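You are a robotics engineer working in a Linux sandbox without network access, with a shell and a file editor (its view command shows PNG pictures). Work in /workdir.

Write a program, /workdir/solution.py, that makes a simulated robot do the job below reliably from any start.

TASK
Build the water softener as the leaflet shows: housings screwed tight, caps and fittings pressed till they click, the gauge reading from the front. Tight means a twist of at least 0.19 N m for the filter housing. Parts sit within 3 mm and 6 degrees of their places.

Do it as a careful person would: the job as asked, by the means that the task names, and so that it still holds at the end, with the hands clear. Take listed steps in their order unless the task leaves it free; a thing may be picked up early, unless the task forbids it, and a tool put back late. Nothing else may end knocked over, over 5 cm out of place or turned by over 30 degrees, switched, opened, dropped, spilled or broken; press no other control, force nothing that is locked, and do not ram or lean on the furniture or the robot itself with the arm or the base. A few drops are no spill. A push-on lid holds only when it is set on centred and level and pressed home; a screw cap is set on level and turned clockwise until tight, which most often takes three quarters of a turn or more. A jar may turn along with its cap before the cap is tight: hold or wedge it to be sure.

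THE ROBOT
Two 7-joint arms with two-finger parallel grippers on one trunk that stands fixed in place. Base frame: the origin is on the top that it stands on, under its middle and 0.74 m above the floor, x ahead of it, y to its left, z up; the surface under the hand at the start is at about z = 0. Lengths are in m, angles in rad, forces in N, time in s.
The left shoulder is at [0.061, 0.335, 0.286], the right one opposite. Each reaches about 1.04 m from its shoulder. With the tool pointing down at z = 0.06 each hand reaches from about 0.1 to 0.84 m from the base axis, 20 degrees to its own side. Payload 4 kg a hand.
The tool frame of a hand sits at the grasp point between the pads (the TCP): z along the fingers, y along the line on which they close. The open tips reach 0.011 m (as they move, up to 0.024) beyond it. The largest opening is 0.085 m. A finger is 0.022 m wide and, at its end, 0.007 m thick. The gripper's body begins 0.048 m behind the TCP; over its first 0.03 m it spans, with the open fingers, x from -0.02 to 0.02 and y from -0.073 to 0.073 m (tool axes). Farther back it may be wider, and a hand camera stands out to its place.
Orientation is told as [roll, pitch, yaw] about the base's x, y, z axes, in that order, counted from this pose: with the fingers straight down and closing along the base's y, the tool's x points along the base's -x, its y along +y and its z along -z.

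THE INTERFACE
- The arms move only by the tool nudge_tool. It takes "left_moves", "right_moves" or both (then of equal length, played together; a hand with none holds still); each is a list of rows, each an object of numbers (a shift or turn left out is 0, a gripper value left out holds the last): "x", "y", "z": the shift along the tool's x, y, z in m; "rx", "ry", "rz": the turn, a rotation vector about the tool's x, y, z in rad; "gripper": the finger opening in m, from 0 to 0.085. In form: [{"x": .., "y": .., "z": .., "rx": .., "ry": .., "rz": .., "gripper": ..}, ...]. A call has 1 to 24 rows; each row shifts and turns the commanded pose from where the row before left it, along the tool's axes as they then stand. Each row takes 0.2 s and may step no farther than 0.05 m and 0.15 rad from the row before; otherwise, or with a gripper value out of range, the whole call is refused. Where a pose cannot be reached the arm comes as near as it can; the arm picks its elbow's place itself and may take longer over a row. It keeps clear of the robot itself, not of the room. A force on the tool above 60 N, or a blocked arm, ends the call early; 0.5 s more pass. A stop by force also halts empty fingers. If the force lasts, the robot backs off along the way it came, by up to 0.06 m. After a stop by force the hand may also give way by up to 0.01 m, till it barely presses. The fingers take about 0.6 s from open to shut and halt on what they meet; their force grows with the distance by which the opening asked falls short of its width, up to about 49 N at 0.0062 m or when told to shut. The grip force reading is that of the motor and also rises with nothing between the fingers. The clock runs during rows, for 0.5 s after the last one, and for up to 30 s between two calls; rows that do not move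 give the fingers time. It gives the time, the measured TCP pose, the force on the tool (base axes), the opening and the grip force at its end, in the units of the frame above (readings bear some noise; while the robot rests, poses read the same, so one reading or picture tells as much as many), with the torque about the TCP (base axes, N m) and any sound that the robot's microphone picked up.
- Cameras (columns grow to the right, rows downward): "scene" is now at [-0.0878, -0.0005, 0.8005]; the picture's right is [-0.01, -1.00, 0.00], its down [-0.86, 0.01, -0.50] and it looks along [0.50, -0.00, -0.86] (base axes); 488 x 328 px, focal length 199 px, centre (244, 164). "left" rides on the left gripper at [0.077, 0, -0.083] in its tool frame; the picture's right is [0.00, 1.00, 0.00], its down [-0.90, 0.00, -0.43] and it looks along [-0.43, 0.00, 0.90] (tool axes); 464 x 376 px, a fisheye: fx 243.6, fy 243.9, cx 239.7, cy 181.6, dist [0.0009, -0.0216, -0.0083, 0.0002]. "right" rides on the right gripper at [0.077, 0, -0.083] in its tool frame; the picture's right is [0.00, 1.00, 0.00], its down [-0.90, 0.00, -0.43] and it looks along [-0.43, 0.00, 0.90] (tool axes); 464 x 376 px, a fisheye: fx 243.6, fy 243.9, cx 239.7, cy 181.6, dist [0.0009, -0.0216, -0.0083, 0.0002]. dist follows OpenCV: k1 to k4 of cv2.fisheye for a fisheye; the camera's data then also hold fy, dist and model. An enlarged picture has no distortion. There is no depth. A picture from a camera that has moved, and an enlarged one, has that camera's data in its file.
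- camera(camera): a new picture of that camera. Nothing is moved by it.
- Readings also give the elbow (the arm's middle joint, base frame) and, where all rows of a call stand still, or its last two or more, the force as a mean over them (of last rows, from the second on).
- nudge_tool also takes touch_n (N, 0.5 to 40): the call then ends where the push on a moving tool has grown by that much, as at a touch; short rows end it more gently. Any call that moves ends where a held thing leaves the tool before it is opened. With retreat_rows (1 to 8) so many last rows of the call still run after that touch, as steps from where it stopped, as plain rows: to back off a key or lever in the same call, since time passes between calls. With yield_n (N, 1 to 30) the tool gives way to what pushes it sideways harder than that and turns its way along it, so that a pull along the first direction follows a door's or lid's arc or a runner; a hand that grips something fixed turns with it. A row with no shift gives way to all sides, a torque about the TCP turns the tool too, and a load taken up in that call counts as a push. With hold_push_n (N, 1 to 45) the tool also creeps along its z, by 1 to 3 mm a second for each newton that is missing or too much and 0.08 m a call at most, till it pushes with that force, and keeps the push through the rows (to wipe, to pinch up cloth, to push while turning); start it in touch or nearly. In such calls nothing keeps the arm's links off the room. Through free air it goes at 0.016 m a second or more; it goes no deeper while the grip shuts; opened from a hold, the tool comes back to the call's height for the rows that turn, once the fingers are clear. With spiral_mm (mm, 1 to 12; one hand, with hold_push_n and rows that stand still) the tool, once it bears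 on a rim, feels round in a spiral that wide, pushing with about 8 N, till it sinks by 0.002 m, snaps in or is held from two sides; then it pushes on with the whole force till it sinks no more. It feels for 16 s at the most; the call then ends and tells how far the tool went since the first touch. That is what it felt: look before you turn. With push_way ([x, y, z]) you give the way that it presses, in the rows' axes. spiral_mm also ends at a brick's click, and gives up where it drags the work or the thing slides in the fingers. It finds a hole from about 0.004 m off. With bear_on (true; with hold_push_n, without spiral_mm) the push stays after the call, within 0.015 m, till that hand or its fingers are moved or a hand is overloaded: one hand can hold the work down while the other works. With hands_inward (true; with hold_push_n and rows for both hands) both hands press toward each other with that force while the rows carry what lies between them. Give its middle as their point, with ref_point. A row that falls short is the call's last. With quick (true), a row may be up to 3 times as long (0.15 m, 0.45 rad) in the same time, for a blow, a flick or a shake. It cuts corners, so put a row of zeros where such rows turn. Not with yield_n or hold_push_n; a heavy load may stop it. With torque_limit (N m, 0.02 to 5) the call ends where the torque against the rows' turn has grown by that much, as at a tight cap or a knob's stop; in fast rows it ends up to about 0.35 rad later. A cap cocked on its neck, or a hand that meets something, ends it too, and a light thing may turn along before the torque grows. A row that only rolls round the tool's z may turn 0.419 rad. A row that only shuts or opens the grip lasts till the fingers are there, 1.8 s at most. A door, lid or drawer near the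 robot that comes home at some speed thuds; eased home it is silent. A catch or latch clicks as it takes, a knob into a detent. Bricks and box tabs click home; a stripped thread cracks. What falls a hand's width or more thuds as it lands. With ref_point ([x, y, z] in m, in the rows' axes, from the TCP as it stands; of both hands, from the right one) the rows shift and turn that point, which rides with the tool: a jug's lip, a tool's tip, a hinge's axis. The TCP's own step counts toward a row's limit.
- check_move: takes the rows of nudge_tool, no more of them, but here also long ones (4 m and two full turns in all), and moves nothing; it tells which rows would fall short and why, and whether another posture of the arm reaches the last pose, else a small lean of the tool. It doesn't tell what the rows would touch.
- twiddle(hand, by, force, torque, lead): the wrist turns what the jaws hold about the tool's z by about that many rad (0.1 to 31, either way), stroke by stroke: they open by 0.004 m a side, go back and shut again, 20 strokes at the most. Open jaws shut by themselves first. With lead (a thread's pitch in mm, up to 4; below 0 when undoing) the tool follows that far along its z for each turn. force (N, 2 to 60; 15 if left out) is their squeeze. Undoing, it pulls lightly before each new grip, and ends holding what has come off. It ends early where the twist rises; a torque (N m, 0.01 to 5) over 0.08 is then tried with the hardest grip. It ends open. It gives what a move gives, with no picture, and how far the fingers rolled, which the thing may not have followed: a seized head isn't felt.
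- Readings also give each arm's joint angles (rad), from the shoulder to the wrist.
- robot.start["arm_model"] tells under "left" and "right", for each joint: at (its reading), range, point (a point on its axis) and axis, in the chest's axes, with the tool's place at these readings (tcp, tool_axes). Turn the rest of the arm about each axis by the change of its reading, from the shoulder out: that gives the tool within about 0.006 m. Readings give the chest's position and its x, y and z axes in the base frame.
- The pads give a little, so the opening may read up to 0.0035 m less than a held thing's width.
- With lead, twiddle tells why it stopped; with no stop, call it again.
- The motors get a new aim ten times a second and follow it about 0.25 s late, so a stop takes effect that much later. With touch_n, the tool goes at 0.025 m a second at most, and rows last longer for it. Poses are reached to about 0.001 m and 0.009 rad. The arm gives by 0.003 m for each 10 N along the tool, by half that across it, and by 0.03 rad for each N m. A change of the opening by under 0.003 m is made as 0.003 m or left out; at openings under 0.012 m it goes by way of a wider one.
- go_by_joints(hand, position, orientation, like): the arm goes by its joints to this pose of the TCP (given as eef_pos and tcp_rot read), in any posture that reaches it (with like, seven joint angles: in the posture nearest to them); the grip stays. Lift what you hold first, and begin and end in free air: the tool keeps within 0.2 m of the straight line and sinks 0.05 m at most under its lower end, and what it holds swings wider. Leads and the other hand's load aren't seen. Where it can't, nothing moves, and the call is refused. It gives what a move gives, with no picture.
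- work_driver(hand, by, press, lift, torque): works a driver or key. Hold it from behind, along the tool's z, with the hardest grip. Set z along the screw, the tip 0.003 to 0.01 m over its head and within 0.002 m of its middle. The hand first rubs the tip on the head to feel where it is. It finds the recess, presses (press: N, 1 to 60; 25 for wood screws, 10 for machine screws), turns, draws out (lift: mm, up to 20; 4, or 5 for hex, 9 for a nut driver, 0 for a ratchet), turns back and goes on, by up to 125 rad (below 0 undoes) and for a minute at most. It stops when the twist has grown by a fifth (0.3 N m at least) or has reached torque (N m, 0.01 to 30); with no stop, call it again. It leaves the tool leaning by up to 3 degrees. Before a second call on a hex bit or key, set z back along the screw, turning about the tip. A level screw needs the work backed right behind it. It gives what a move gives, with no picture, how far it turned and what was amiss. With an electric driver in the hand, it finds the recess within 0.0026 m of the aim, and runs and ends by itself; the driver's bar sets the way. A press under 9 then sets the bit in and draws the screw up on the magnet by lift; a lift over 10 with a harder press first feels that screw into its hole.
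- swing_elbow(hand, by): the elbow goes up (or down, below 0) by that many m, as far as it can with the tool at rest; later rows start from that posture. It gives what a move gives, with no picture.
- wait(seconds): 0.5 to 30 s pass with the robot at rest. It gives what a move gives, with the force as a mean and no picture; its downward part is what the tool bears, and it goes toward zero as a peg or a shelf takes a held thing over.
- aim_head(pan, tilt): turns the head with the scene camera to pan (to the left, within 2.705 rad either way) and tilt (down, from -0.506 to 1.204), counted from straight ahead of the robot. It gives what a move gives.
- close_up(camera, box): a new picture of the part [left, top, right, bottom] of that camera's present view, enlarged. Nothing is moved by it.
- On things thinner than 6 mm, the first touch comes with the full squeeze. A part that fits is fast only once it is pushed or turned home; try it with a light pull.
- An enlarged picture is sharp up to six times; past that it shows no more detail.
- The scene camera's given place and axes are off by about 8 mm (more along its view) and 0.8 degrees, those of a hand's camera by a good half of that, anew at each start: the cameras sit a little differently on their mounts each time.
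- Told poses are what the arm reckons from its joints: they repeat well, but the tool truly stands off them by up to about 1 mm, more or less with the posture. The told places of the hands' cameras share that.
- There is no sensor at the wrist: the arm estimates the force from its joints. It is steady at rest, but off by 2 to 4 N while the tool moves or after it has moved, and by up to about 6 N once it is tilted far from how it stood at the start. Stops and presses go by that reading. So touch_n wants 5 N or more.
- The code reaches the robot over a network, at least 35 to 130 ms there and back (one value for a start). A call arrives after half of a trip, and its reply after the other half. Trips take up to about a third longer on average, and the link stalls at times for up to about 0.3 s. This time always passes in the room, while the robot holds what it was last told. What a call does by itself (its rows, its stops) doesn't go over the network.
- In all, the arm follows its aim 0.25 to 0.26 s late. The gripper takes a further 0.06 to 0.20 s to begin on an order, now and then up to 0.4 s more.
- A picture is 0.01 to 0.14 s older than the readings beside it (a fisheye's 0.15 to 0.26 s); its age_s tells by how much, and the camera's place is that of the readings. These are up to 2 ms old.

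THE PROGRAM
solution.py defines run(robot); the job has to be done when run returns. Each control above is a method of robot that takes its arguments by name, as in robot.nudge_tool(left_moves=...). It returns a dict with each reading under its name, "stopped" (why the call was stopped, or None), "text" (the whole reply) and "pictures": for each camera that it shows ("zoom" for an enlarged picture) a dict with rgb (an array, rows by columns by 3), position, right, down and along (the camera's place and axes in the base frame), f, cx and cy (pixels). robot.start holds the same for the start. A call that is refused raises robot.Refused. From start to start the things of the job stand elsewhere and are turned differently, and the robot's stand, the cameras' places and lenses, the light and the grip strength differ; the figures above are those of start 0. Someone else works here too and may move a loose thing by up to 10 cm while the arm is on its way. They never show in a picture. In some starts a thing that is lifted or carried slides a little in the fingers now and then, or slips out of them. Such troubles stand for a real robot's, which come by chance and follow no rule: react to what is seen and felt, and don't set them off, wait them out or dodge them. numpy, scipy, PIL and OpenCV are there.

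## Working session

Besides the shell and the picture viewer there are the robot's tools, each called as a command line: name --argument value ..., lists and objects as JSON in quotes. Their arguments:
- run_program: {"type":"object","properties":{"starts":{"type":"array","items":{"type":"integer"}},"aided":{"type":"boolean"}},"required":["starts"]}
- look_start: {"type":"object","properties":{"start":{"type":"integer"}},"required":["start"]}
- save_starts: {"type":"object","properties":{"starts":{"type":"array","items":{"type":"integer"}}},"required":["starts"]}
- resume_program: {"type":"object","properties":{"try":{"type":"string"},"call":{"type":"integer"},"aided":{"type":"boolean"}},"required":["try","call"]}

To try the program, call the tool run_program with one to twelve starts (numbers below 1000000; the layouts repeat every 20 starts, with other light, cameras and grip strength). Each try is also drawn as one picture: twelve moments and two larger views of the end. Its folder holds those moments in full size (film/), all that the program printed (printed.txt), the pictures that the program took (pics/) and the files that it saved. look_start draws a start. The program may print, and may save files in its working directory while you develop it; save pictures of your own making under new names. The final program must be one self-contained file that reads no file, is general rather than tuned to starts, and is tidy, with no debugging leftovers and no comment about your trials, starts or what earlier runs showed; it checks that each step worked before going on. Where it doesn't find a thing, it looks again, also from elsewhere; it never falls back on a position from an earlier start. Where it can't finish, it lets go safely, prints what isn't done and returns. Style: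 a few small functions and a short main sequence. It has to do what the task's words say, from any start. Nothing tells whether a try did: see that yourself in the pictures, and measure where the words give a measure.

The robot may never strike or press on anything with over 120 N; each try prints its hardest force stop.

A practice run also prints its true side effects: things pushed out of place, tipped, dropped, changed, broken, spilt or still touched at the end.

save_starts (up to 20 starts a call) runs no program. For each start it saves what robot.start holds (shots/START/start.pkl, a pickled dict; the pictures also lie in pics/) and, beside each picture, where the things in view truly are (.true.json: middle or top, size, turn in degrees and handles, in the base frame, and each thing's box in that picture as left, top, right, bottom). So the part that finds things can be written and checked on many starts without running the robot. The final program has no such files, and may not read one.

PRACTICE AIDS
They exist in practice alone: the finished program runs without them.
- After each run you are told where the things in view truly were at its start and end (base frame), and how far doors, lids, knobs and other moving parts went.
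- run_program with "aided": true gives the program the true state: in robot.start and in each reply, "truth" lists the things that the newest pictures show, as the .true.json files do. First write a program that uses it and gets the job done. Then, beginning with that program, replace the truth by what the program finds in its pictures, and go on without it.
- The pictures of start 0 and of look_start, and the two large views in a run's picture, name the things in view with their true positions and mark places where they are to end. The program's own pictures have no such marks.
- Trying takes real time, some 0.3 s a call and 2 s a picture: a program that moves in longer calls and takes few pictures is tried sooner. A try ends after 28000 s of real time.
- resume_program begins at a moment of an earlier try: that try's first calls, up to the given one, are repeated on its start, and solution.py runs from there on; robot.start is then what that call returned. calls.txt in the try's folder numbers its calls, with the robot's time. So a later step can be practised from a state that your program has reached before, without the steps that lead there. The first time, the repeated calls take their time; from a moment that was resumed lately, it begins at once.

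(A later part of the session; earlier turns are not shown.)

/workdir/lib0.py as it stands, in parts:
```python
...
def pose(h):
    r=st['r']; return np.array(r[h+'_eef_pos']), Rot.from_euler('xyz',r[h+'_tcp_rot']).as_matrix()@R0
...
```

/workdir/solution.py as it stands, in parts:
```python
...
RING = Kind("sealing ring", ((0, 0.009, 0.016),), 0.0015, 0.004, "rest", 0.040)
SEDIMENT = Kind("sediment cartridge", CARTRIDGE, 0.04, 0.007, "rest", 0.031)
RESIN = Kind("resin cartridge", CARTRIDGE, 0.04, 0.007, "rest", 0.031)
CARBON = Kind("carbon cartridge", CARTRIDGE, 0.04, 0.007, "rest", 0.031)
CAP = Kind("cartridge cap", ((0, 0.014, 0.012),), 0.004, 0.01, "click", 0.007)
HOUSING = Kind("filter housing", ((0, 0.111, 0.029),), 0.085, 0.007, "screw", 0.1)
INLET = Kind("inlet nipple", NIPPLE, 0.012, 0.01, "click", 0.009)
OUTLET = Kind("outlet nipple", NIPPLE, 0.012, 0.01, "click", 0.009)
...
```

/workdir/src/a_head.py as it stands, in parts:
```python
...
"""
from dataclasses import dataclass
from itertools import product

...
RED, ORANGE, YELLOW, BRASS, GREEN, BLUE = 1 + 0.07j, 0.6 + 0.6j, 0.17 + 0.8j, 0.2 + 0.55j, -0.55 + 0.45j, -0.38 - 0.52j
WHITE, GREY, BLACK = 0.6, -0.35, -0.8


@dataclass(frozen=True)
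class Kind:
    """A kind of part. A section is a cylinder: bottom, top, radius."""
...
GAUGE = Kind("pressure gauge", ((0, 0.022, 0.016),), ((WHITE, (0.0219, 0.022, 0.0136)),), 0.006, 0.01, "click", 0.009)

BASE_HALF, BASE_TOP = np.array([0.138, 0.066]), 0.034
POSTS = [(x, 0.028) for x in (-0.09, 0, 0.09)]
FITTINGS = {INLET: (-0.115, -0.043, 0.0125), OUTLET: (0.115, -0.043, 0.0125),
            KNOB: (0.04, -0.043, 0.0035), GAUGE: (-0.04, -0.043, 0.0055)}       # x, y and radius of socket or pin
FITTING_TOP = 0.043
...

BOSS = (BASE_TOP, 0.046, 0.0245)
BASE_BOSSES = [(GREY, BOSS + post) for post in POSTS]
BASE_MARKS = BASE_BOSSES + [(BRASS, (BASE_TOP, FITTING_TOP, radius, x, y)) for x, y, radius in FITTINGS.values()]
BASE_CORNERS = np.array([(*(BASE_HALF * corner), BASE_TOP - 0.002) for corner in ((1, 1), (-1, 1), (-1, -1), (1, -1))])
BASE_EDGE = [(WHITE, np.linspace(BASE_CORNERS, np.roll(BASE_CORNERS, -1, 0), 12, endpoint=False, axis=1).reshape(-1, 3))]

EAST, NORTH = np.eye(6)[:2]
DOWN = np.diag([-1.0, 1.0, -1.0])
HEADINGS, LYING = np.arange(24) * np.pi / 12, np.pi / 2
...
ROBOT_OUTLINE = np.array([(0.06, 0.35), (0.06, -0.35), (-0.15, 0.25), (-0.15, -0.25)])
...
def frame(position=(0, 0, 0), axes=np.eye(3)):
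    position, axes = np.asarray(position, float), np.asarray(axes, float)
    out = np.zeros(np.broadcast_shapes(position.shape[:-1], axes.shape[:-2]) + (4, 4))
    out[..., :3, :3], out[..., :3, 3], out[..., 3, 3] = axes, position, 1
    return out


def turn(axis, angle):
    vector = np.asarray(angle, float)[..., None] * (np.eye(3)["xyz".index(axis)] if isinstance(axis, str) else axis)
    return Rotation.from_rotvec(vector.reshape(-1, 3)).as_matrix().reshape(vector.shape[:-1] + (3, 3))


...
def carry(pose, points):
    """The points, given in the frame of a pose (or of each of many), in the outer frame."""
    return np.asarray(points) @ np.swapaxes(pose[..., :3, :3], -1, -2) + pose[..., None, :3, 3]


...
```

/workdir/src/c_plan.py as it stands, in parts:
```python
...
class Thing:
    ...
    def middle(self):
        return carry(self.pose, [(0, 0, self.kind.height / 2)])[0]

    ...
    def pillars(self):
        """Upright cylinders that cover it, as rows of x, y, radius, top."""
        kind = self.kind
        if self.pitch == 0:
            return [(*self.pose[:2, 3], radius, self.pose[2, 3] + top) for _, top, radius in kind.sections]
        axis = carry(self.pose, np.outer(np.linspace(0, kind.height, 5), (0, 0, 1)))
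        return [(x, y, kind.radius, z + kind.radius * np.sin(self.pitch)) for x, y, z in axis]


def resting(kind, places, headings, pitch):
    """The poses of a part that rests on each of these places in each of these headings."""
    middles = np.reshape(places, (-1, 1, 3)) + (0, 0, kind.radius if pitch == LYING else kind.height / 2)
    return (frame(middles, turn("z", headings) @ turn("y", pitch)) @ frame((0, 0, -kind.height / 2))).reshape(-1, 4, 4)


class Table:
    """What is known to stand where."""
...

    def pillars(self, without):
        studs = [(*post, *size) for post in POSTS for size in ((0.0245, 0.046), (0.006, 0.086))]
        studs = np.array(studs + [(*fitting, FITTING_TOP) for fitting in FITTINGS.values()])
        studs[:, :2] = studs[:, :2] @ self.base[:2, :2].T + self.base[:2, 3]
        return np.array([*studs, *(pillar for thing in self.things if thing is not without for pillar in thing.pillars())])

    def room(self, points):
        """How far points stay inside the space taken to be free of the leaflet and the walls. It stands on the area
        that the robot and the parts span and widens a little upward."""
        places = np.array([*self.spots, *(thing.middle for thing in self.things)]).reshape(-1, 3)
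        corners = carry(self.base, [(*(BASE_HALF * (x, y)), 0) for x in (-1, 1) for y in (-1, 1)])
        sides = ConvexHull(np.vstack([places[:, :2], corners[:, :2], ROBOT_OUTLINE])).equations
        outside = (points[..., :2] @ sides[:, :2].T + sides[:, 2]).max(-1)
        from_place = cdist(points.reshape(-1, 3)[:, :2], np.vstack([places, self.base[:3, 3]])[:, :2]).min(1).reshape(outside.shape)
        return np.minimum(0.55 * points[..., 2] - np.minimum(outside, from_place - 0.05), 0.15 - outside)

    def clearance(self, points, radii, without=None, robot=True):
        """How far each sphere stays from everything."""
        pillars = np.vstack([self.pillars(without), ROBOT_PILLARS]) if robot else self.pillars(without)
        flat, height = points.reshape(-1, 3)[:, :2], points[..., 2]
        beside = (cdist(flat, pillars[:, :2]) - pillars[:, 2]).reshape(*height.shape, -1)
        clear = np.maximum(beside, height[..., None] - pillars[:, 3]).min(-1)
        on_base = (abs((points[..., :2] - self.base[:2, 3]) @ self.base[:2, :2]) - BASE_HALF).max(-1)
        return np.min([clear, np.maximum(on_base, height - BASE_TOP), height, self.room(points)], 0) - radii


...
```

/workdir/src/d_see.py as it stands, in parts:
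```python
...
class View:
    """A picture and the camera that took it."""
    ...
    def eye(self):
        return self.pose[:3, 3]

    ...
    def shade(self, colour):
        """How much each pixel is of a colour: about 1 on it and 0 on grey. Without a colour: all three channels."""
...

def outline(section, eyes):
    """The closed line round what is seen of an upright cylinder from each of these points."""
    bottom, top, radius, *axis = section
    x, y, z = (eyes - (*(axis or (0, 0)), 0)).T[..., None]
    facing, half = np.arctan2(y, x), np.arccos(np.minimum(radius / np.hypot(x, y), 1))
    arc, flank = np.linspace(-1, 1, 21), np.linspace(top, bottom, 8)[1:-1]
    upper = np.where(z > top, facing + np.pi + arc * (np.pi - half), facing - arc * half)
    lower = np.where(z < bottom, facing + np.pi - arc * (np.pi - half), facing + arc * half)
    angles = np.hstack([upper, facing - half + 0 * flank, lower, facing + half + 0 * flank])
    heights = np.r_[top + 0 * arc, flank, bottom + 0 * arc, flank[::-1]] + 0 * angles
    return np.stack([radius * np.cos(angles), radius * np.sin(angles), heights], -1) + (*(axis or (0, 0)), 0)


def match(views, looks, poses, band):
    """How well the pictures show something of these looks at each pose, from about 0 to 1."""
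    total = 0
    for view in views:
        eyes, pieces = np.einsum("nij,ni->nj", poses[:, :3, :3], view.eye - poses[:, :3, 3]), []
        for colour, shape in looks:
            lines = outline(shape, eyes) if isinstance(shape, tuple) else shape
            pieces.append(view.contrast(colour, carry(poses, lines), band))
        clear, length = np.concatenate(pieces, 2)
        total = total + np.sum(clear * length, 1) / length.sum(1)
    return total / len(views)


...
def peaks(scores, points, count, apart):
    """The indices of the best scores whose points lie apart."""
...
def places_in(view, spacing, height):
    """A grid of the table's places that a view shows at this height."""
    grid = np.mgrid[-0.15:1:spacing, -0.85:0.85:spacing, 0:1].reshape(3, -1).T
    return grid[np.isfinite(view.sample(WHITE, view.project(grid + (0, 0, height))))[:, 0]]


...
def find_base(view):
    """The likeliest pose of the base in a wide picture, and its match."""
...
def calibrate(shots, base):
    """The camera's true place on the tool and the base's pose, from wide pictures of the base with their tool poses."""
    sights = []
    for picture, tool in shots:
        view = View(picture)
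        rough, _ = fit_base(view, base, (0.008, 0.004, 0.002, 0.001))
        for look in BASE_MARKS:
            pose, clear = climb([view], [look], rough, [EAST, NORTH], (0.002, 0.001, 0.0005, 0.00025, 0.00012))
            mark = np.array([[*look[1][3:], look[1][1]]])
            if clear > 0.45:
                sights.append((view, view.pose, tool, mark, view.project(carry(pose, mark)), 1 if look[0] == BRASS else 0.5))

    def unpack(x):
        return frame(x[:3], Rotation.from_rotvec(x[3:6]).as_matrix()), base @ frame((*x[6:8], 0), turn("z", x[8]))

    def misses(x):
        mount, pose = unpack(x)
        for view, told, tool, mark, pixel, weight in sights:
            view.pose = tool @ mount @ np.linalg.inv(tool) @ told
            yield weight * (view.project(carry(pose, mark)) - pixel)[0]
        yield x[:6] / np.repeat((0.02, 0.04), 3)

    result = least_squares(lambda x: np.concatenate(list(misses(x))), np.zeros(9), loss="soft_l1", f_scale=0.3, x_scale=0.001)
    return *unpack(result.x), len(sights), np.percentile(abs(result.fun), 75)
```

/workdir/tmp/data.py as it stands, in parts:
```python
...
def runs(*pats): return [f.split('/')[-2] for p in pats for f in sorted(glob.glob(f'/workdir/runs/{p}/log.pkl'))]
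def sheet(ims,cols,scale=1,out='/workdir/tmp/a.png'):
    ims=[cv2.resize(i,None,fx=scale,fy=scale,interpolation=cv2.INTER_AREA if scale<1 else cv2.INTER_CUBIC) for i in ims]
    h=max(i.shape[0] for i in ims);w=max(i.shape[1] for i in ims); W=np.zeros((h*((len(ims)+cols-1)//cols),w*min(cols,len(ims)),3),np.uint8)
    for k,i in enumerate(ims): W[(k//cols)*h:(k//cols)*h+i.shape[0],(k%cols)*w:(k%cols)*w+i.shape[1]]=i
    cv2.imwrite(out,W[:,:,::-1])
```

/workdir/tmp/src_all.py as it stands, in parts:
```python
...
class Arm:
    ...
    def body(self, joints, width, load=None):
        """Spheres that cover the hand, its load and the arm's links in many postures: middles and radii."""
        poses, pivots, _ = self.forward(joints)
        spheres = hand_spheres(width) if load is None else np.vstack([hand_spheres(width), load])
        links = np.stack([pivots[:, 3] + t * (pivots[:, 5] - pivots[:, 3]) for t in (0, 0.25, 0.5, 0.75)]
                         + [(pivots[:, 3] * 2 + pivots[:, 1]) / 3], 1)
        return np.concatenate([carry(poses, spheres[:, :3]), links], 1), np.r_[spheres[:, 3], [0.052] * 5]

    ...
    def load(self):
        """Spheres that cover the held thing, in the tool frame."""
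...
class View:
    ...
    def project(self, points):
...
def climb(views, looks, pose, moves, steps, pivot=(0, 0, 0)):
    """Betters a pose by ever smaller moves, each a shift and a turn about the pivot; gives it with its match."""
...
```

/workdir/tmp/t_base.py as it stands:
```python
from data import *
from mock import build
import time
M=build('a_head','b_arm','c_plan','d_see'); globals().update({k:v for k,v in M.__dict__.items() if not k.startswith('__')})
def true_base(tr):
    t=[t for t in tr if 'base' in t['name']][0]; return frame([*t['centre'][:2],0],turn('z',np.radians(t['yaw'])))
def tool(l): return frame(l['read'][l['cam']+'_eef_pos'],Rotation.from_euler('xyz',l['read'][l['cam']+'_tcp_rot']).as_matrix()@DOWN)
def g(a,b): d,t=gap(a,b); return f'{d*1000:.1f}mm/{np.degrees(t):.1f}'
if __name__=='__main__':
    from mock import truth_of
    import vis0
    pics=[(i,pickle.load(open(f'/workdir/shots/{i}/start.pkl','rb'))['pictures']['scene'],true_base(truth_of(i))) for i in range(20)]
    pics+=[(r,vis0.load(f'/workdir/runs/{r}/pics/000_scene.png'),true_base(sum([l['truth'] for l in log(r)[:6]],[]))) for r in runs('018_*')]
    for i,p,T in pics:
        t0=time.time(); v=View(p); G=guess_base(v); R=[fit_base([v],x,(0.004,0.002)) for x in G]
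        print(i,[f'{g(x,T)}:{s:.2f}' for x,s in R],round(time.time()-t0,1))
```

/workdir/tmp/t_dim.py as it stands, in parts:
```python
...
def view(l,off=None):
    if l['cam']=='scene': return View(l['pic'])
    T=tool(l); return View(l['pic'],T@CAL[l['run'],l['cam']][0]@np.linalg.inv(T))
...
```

View /workdir/tmp/a.png

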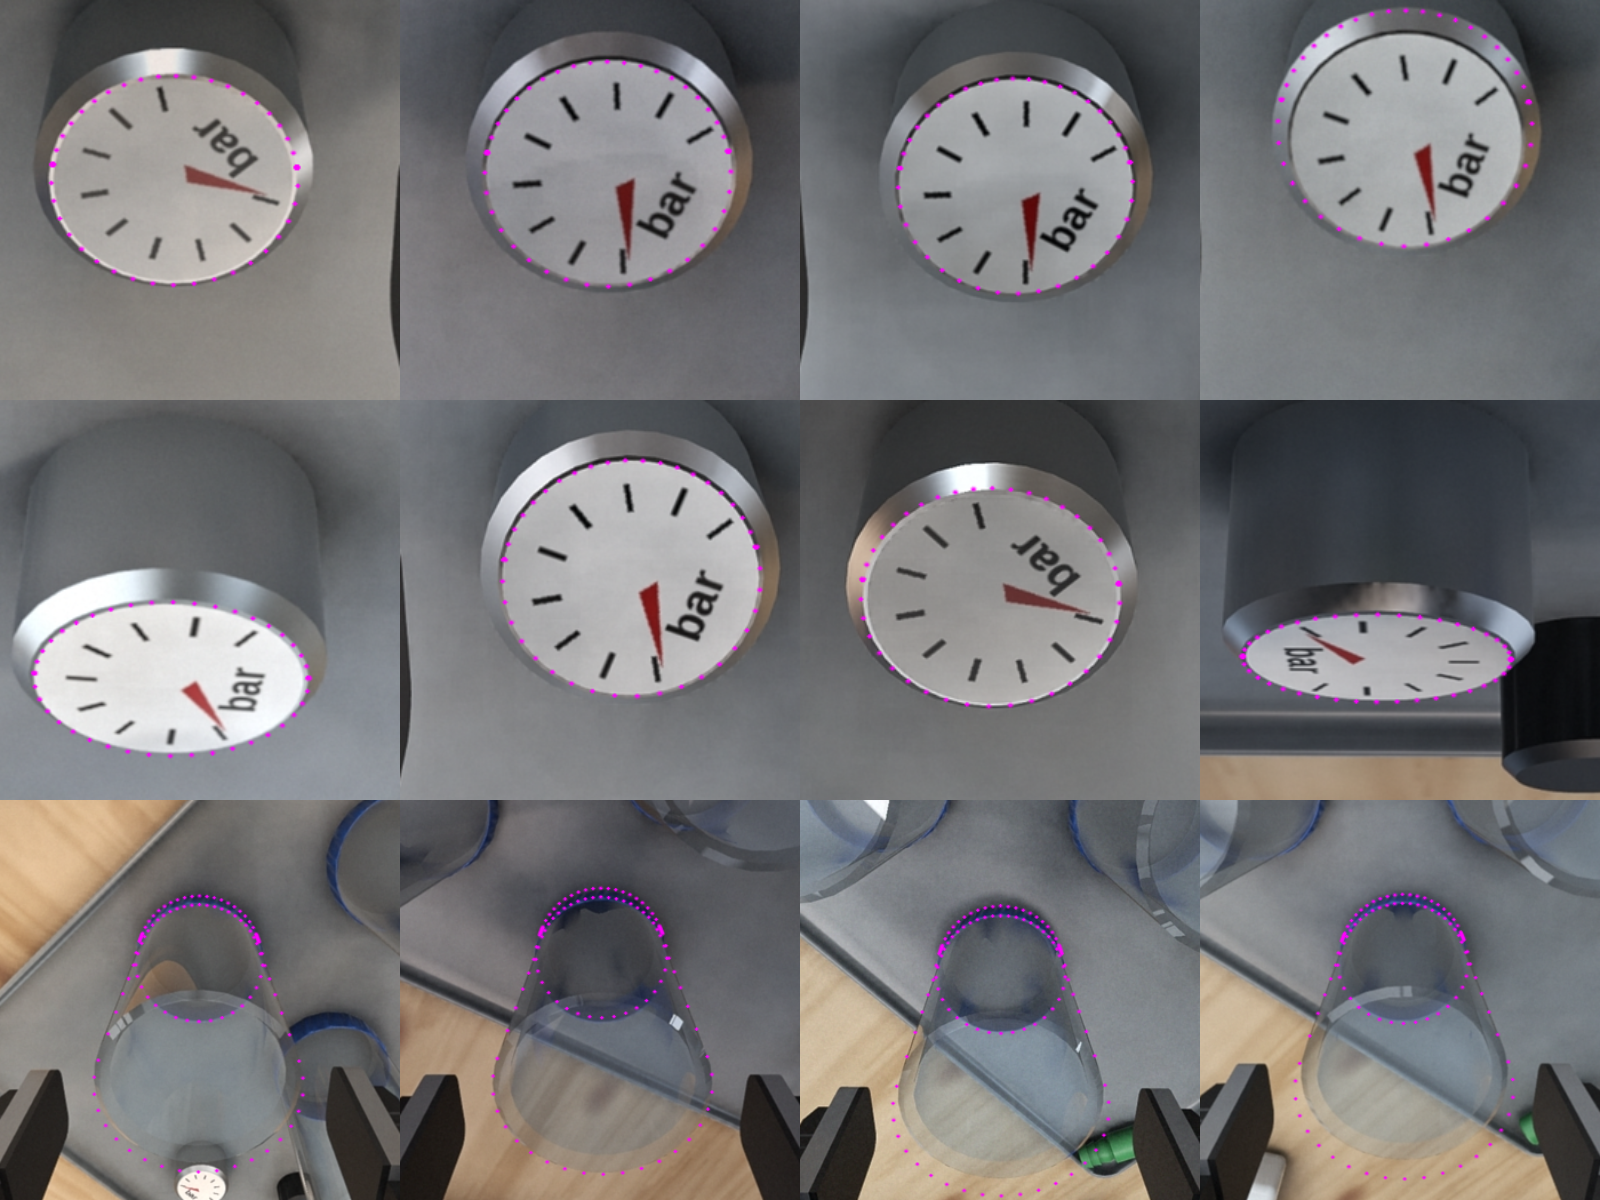

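```bash
cd /workdir/tmp && cat > t_dial.py <<'E'
from t_dim import *
ims=[]
for r in ('018_start23','018_start26','018_start31'):
    L=log(r); i=[i for i,l in enumerate(L) if l['tag']=='zoom pressure gauge'][0]; v=view(L[i+2])
    t=[t for t in L[i+1]['truth'] if 'gauge' in t['name']][0]
    p,s=climb([v],GAUGE.looks,frame([*t['centre'][:2],0.004],turn('z',np.radians(t['yaw']))),[EAST,NORTH],(0.002,0.001,0.0005,0.00025,0.00012))
    yy,xx=np.mgrid[160:-160:-1,-160:160]*1e-4; uv=v.project(carry(p,np.stack([xx,yy,0*xx+0.022],-1).reshape(-1,3))).reshape(320,320,2).astype(np.float32)
    im=cv2.remap(v.picture['rgb'],uv[...,0],uv[...,1],cv2.INTER_CUBIC); g=im.mean(2); m=((g<np.median(g[100:220,100:220])*0.65)&(np.hypot(xx,yy)<0.0128)).astype(np.uint8)
    n,lab=cv2.connectedComponents(m); out=[]
    for k in range(1,n):
        z=(xx+1j*yy)[lab==k]*1000
        if len(z)>60: out.append((round(np.degrees(np.angle(z.mean()))),round(abs(z).min(),1),round(abs(z).max(),1),len(z)))
    print(sorted([tuple(map(float,o)) for o in out])); ims.append(im)
sheet(ims,3,1.2)
E
python t_dial.py
```

```text
[(-173.0, 8.4, 11.7, 226.0), (-131.0, 1.5, 12.1, 1223.0), (-109.0, 6.3, 9.9, 619.0), (-85.0, 6.4, 9.4, 536.0), (-68.0, 6.9, 9.7, 273.0), (-35.0, 9.6, 12.6, 176.0), (-7.0, 8.9, 12.1, 208.0), (23.0, 8.1, 11.2, 192.0), (56.0, 7.7, 10.8, 227.0), (89.0, 7.4, 10.4, 213.0), (123.0, 7.5, 10.7, 244.0), (156.0, 7.9, 11.1, 213.0)]
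[(-173.0, 8.5, 11.8, 262.0), (-133.0, 1.5, 12.3, 1285.0), (-110.0, 6.3, 10.0, 642.0), (-87.0, 6.3, 9.4, 543.0), (-69.0, 6.8, 9.6, 279.0), (-36.0, 9.4, 12.5, 183.0), (-7.0, 8.7, 11.9, 210.0), (23.0, 7.9, 11.1, 189.0), (56.0, 7.6, 10.7, 226.0), (89.0, 7.4, 10.4, 208.0), (124.0, 7.6, 10.7, 240.0), (156.0, 8.0, 11.2, 222.0)]
[(-174.0, 8.5, 11.8, 227.0), (-144.0, 9.0, 12.2, 197.0), (-127.0, 1.4, 9.8, 1018.0), (-110.0, 6.3, 9.9, 631.0), (-87.0, 6.3, 9.3, 521.0), (-69.0, 6.8, 9.6, 277.0), (-35.0, 9.4, 12.5, 186.0), (-7.0, 8.8, 12.0, 225.0), (23.0, 8.1, 11.1, 199.0), (56.0, 7.7, 10.8, 236.0), (89.0, 7.4, 10.5, 218.0), (123.0, 7.7, 10.8, 245.0), (156.0, 8.1, 11.2, 216.0)]
```

View /workdir/tmp/a.png

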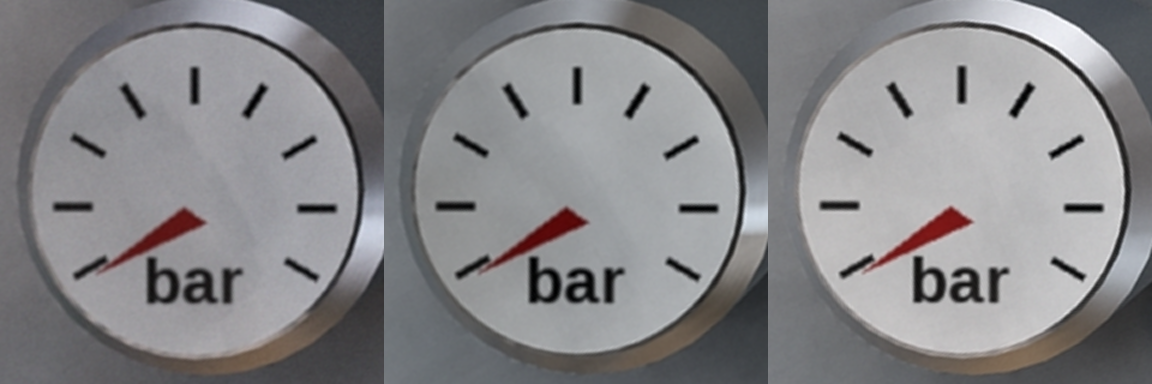

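```bash
cd /workdir && python - <<'E'
s=open('src/a_head.py').read()
s=s.replace("from dataclasses import dataclass\n","from collections import namedtuple\nfrom dataclasses import dataclass\n")
a=s.index('@dataclass(frozen=True)\nclass Kind'); b=s.index('BASE_HALF, BASE_TOP')
s=s[:a]+'''# An upright cylinder. Of one with a wall, which is the band round a clear tube, only the near side shows.
Drum = namedtuple("Drum", "bottom top radius x y wall", defaults=(0, 0, 0))


@dataclass(frozen=True)
class Kind:
    name: str
    body: tuple             # drums
    looks: tuple            # pairs of a colour (None: any) and the drum that shows it
    low: float              # height of the fingertips over the foot in a grasp
    squeeze: float          # how far the opening asked falls short of the width
    joint: str              # "rest", "click" or "screw"
    entry: float            # how far above its seat the foot first meets what it goes on

    @property
    def radius(self):
        return self.body[0].radius

    @property
    def height(self):
        return self.body[-1].top


def cartridge(name, colour):
    looks = (colour, Drum(0.0015, 0.0651, 0.0174)), (None, Drum(0.0665, 0.0735, 0.0058))
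    return Kind(f"{name} cartridge", (Drum(0, 0.066, 0.0175), Drum(0.066, 0.073, 0.0058)), looks, 0.04, 0.007, "rest", 0.031)


def nipple(name, colour):
    looks = (colour, Drum(0.0004, 0.0247, 0.0082)), (colour, Drum(0.0247, 0.0425, 0.0061))
    return Kind(f"{name} nipple", (Drum(0, 0.024, 0.0085), Drum(0.024, 0.043, 0.007)), looks, 0.012, 0.01, "click", 0.009)


RING = Kind("sealing ring", (Drum(0, 0.009, 0.016),), ((RED, Drum(0.0006, 0.0087, 0.016)),), 0.0015, 0.004, "rest", 0.04)
SEDIMENT, RESIN, CARBON = cartridge("sediment", WHITE), cartridge("resin", ORANGE), cartridge("carbon", BLACK)
CAP = Kind("cartridge cap", (Drum(0, 0.014, 0.012),), ((YELLOW, Drum(0.0006, 0.0124, 0.012)),), 0.004, 0.01, "click", 0.007)
HOUSING = Kind("filter housing", (Drum(0, 0.111, 0.029),), ((COLLAR, Drum(0.002, 0.014, 0.029, wall=0.0015)),), 0.085, 0.007, "screw", 0.1)
INLET, OUTLET = nipple("inlet", BLUE), nipple("outlet", GREEN)
KNOB = Kind("blending knob", (Drum(0, 0.02, 0.013),), ((BLACK, Drum(0.0006, 0.0187, 0.013)),), 0.006, 0.01, "click", 0.009)
GAUGE = Kind("pressure gauge", (Drum(0, 0.022, 0.016),), ((WHITE, Drum(0.0219, 0.022, 0.0136)),), 0.006, 0.01, "click", 0.009)

'''+s[b:]
s=s.replace("WHITE, GREY, BLACK = 0.6, -0.35, -0.8\n","COLLAR, NEEDLE, WHITE, GREY, BLACK = 0.6 * BLUE, 0.6 * RED, 0.6, -0.35, -0.8\n")
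a=s.index('BOSS = ('); b=s.index('EAST, NORTH')
s=s[:a]+'''BASE_CORNERS = np.array([(*(BASE_HALF * corner), BASE_TOP - 0.002) for corner in ((1, 1), (-1, 1), (-1, -1), (1, -1))])
FLOORS = (0, 0.004)         # the table and a tray

'''+s[b:]
open('src/a_head.py','w').write(s)
s=open('src/c_plan.py').read()
s=s.replace("[(*self.pose[:2, 3], radius, self.pose[2, 3] + top) for _, top, radius in kind.sections]","[(*self.pose[:2, 3], drum.radius, self.pose[2, 3] + drum.top) for drum in kind.body]")
s=s.replace("""        corners = carry(self.base, [(*(BASE_HALF * (x, y)), 0) for x in (-1, 1) for y in (-1, 1)])
        sides = ConvexHull(np.vstack([places[:, :2], corners[:, :2], ROBOT_OUTLINE])).equations
""","""        sides = ConvexHull(np.vstack([places[:, :2], carry(self.base, BASE_CORNERS)[:, :2], ROBOT_OUTLINE])).equations
""")
s=s.replace("""        on_base = (abs((points[..., :2] - self.base[:2, 3]) @ self.base[:2, :2]) - BASE_HALF).max(-1)
        return np.min([clear, np.maximum(on_base, height - BASE_TOP), height, self.room(points)], 0) - radii
""","""        return np.min([clear, np.maximum(self.off_base(points), height - BASE_TOP), height, self.room(points)], 0) - radii
""")
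s=s.replace("""    def pillars(self, without):
""","""    def off_base(self, points):
        return (abs((points[..., :2] - self.base[:2, 3]) @ self.base[:2, :2]) - BASE_HALF).max(-1)

    def pillars(self, without):
""")
open('src/c_plan.py','w').write(s)
s=open('src/d_see.py').read()
a=s.index('def outline'); b=s.index('def match')
s=s[:a]+'''def outline(drum, eyes):
    """The closed line round what is seen of a drum from each of these points."""
    x, y, z = (eyes - (drum.x, drum.y, 0)).T[..., None]
    facing, half = np.arctan2(y, x), np.arccos(np.minimum(drum.radius / np.hypot(x, y), 1))
    arc, flank = np.linspace(-1, 1, 21), np.linspace(1, 0, 8)[1:-1]
    upper = np.where((z > drum.top) & (not drum.wall), facing + np.pi + arc * (np.pi - half), facing - arc * half)
    lower = np.where((z < drum.bottom) & (not drum.wall), facing + np.pi - arc * (np.pi - half), facing + arc * half)
    angles = np.hstack([upper, facing - half + 0 * flank, lower, facing + half + 0 * flank])
    up = np.r_[1 + 0 * arc, flank, 0 * arc, flank[::-1]]
    radius, height = drum.radius - drum.wall * up, drum.bottom + (drum.top - drum.bottom) * up
    return np.stack([drum.x + radius * np.cos(angles), drum.y + radius * np.sin(angles), height + 0 * angles], -1)


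def polygon(corners, pieces):
    return np.linspace(corners, np.roll(corners, -1, 0), pieces, endpoint=False, axis=1).reshape(-1, 3)


BOSS = Drum(BASE_TOP, 0.046, 0.0245)
BASE_EDGE = [(WHITE, polygon(BASE_CORNERS, 12))]
BASE_BOSSES = [(GREY, BOSS._replace(x=x, y=y)) for x, y in POSTS]
BASE_MARKS = BASE_BOSSES + [(BRASS, Drum(BASE_TOP, FITTING_TOP, radius, x, y)) for x, y, radius in FITTINGS.values()]
TICK = polygon([(0.0085, -0.0005, 0), (0.0118, -0.0005, 0), (0.0118, 0.0005, 0), (0.0085, 0.0005, 0)], 2)
DIAL = ([(NEEDLE, polygon([(-0.0008, -0.0016, 0.022), (0.0009, -0.0027, 0.022), (-0.0082, -0.007, 0.022)], 5))]
        + [(BLACK, carry(frame((0, -0.0015, 0.022), turn("z", angle)), TICK)) for angle in np.radians(np.arange(-30, 211, 30))])


'''+s[b:]
s=s.replace("isinstance(shape, tuple)","isinstance(shape, Drum)")
s=s.replace("np.array([[*look[1][3:], look[1][1]]])","np.array([(look[1].x, look[1].y, look[1].top)])")
s=s.replace("total = total + np.sum(clear * length, 1) / length.sum(1)","total = total + np.sum(clear * length, 1) / (length.sum(1) + 8)")
s+='''def around(place, reach, spacing):
    """A grid of level places round one."""
    side = np.arange(-(reach // spacing), reach // spacing + 1) * spacing
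    return place + np.array([(x, y, 0) for x in side for y in side])


def settle(views, kind, pose, steps):
    """Betters the pose of a thing that rests on the table, at the height that it has."""
    turning = [(0, 0, 0, 0, 0, 2 / kind.height)] * int(Thing(kind, pose).pitch == LYING)
    return climb(views, kind.looks, pose, [EAST, NORTH] + turning, steps, (0, 0, kind.height / 2))


def locate(views, kind, place, reach):
    """The likeliest pose of a thing of this kind near a place, standing or lying, and its match."""
    spacing = min(kind.radius / 3, 0.004)
    standing = resting(kind, around(place, reach, spacing), [0], 0)
    lying = resting(kind, around(place, reach + kind.height / 4, 1.5 * spacing), HEADINGS[::2], LYING)
    starts = [poses[match(views, kind.looks, poses, 1.3 * spacing).argmax()] for poses in (standing, lying)]
    flip = frame((0, 0, kind.height), turn("x", np.pi))
    fits = [settle(views, kind, pose, (0.002, 0.001, 0.0005)) for pose in (*starts, starts[1] @ flip)]
    return fits[np.argmax([score + 0.03 * (i == 0) for i, (_, score) in enumerate(fits)])]


def detect(view, kind, table, reach):
    """Things of a kind that a picture may show within reach of its camera: their poses and matches, the best first."""
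    colour, drum = kind.looks[0]
    spacing = min(kind.radius / 2, 0.005)
    places = places_in(view, spacing, drum.top)
    places = places[np.linalg.norm(places[:, :2] - view.eye[:2], axis=1) < reach]
    places[:, 2] = np.where(table.off_base(places) < 0, BASE_TOP, FLOORS[1])
    toward = (view.eye - places) * (1, 1, 0)
    fronts = places + (0, 0, (drum.top + drum.bottom) / 2) + 0.7 * drum.radius * toward / np.linalg.norm(toward, axis=1)[:, None]
    shown = cv2.dilate(view.shade(colour), np.ones((9, 9)) if drum.wall else None)
    places = places[map_coordinates(shown, view.project(fronts).T[::-1], order=0) > 0.4]
    scores = np.concatenate([match([view], kind.looks[:1], frame(some), 1.2 * spacing) for some in np.array_split(places, 8)])
    fits = [locate([view], kind, places[i], spacing) for i in peaks(scores - 0.2, places, 7, 1.7 * kind.radius)]
    return sorted(fits, key=lambda fit: -fit[1])


'''
open('src/d_see.py','w').write(s)
E
cat > tmp/t_det.py <<'E'
from t_dim import *
from multiprocessing import Pool
def truths(L,i):
    T={}
    for l in L[:i+1]:
        for t in l['truth']: T[t['name'],tuple(t['centre'])]=t
    T=list(T.values())
    if not any('knob' in t['name'] for t in T):
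        g=[t for t in T if 'gauge' in t['name']][0]; T.append(dict(name='blending knob',centre=carry(frame(g['centre'],turn('z',np.radians(g['yaw']))),[(0.058,0.03,0)])[0],tilt=0))
    return T
def job(r):
    L=log(r); out=[]; tb=Table(); tb.base=true_base(sum([l['truth'] for l in L],[]))
    for i,l in enumerate(L):
        if l['tag'] not in sys.argv[1:] : continue
        v=view(l); T=truths(L,max(i,5)); t0=time.time()
        if l['cam']=='scene':
            import vis0
            b,_=find_base(View(vis0.load(f'/workdir/runs/{r}/pics/000_scene.png'))); v=View(l['pic'],frame(tb.base[:3,3]-b[:3,3]))
        for k in KINDS.values():
            ts=[t for t in T if t['name']==k.name]; hit=set()
            for p,s in detect(v,k,tb,1.2 if l['cam']=='scene' else 0.4):
                th=Thing(k,p); d=[np.linalg.norm(th.middle[:2]-t['centre'][:2]) for t in ts]; j=np.argmin(d); ok=d[j]<0.02
                if ok and j in hit: continue
                if ok: hit.add(j)
                out.append((k.name,l['tag'],ok,s,d[j],ok and (th.pitch>0)!=(ts[j]['tilt']>45),r,i,p))
            for j,t in enumerate(ts):
                uv=v.project(np.array(t['centre'])); H,W=v.logs.shape[:2]
                if j not in hit and 25<uv[0]<W-25 and 25<uv[1]<(H-25 if 'model' not in l['pic'] else 220) and (l['cam']=='scene' or np.linalg.norm(t['centre'][:2]-v.eye[:2])<0.35): out.append((k.name,l['tag'],True,0,0,False,r,i,frame(t['centre'])))
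    print(r,round(time.time()-t0,1),'s a view',flush=True) if r.endswith('22') else 0
    return out
if __name__=='__main__':
    out=sum(Pool(2).map(job,runs('018_*')),[]); pickle.dump(out,open('det.pkl','wb'))
    for tag in sys.argv[1:]:
        print(tag)
        for k in KINDS:
            t=np.sort([o[3] for o in out if o[:3]==(k,tag,True)]); f=np.sort([o[3] for o in out if o[:3]==(k,tag,False)])[::-1]
            print(f'  {k[:9]:9} n={len(t)} miss={int((t==0).sum())} low',t[t>0][:4],'med',np.median(t).round(2),'false',f[:4],'pitch wrong',sum(o[5] for o in out if o[:2]==(k,tag)),'err90',np.percentile([o[4]*1000 for o in out if o[:3]==(k,tag,True)],90).round(1))
E
cd tmp && time python t_det.py over overzoom
```

```text
018_start22 1.4 s a view
over
  sealing r n=24 miss=0 low [0.69 0.71 0.72 0.72] med 0.76 false [0.54 0.54 0.54 0.54] pitch wrong 0 err90 1.8
  sediment  n=8 miss=0 low [0.44 0.64 0.85 0.85] med 0.86 false [0.79 0.74 0.72 0.69] pitch wrong 0 err90 1.5
  resin car n=8 miss=0 low [0.77 0.79 0.79 0.8 ] med 0.8 false [0.3  0.27 0.19] pitch wrong 0 err90 1.6
  carbon ca n=8 miss=0 low [0.86 0.89 0.89 0.9 ] med 0.9 false [0.72 0.72 0.71 0.66] pitch wrong 0 err90 2.2
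  cartridge n=24 miss=0 low [0.65 0.66 0.67 0.69] med 0.73 false [0.68 0.63 0.61 0.61] pitch wrong 0 err90 1.7
  filter ho n=38 miss=15 low [0.26 0.3  0.33 0.35] med 0.36 false [0.56 0.53 0.51 0.48] pitch wrong 0 err90 2.3
  inlet nip n=14 miss=0 low [0.41 0.42 0.42 0.55] med 0.58 false [0.29 0.25 0.21 0.21] pitch wrong 3 err90 11.1
  outlet ni n=14 miss=0 low [0.49 0.52 0.57 0.57] med 0.62 false [] pitch wrong 1 err90 3.7
  blending  n=12 miss=0 low [0.8  0.82 0.83 0.84] med 0.85 false [0.71 0.7  0.69 0.65] pitch wrong 0 err90 3.1
  pressure  n=14 miss=0 low [0.75 0.75 0.76 0.79] med 0.81 false [0.85 0.84 0.78 0.77] pitch wrong 0 err90 2.9
overzoom
  sealing r n=24 miss=0 low [0.76 0.77 0.78 0.78] med 0.8 false [] pitch wrong 0 err90 1.8
  sediment  n=8 miss=0 low [0.52 0.65 0.8  0.82] med 0.83 false [0.46 0.43 0.42 0.4 ] pitch wrong 0 err90 1.5
  resin car n=8 miss=0 low [0.8  0.82 0.82 0.83] med 0.83 false [] pitch wrong 0 err90 1.9
  carbon ca n=8 miss=0 low [0.86 0.89 0.89 0.9 ] med 0.9 false [0.44 0.42 0.42 0.41] pitch wrong 0 err90 2.2
  cartridge n=24 miss=0 low [0.71 0.71 0.71 0.73] med 0.76 false [0.7  0.24 0.21] pitch wrong 0 err90 1.8
  filter ho n=25 miss=12 low [0.44 0.48 0.56 0.58] med 0.44 false [0.48 0.42 0.42 0.41] pitch wrong 0 err90 2.5
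  inlet nip n=9 miss=0 low [0.39 0.48 0.55 0.55] med 0.55 false [0.21 0.19 0.18 0.18] pitch wrong 0 err90 4.2
  outlet ni n=12 miss=0 low [0.53 0.59 0.61 0.61] med 0.63 false [] pitch wrong 0 err90 2.1
  blending  n=8 miss=0 low [0.75 0.83 0.83 0.84] med 0.84 false [0.48 0.48 0.47 0.47] pitch wrong 0 err90 2.8
  pressure  n=10 miss=0 low [0.4  0.5  0.69 0.7 ] med 0.74 false [0.86 0.69 0.62 0.58] pitch wrong 1 err90 3.3
real	0m38.565s
user	1m12.971s
sys	0m1.116s
```

```bash
cd /workdir/tmp && cat > t_show.py <<'E'
from t_dim import *
out=pickle.load(open('det.pkl','rb')); LL={}
def crop(o,size=200):
    k=KINDS[o[0]]; L=LL.get(o[6]) or LL.setdefault(o[6],log(o[6])); l=L[o[7]]; v=view(l); p=o[8]
    u,w=v.project(carry(p,[(0,0,k.height/2)])[0]); h=max(k.height*0.8,0.035)*l['pic']['f']/np.linalg.norm(p[:3,3]-v.eye); sc=size/2/h
    im=cv2.warpAffine(v.picture['rgb'],np.array([[sc,0,size/2-u*sc],[0,sc,size/2-w*sc]]),(size,size),flags=cv2.INTER_CUBIC)
    if o[3]:
      for c,s in k.looks:
        for a,b in (v.project(carry(p,outline(s,carry(np.linalg.inv(p),[v.eye]))[0]))[::2]-(u,w))*sc+size/2: cv2.circle(im,(int(a),int(b)),1,(255,0,255),-1)
    cv2.putText(im,f'{o[0].split()[-1 if "cap" in o[0] else 0][:5]} {"T" if o[2] else "F"} {o[3]:.2f} {o[1][:5]}',(2,12),0,0.45,(0,255,0),1); return im
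if __name__=='__main__':
    ims=[]
    for k,nf,nt in (('sediment cartridge',5,3),('carbon cartridge',4,0),('cartridge cap',4,0),('blending knob',4,0),('pressure gauge',4,2),('sealing ring',2,0),('filter housing',4,0),('inlet nipple',0,4)):
        ims+=[crop(o) for o in sorted([o for o in out if o[0]==k and not o[2]],key=lambda o:-o[3])[:nf]+sorted([o for o in out if o[0]==k and o[2]],key=lambda o:o[3])[:nt]]
    ims+=[crop(o) for o in [o for o in out if o[0]=='filter housing' and o[3]==0][::3][:8]]
    sheet(ims,8)
E
python t_show.py
```

```text
(no output)
```

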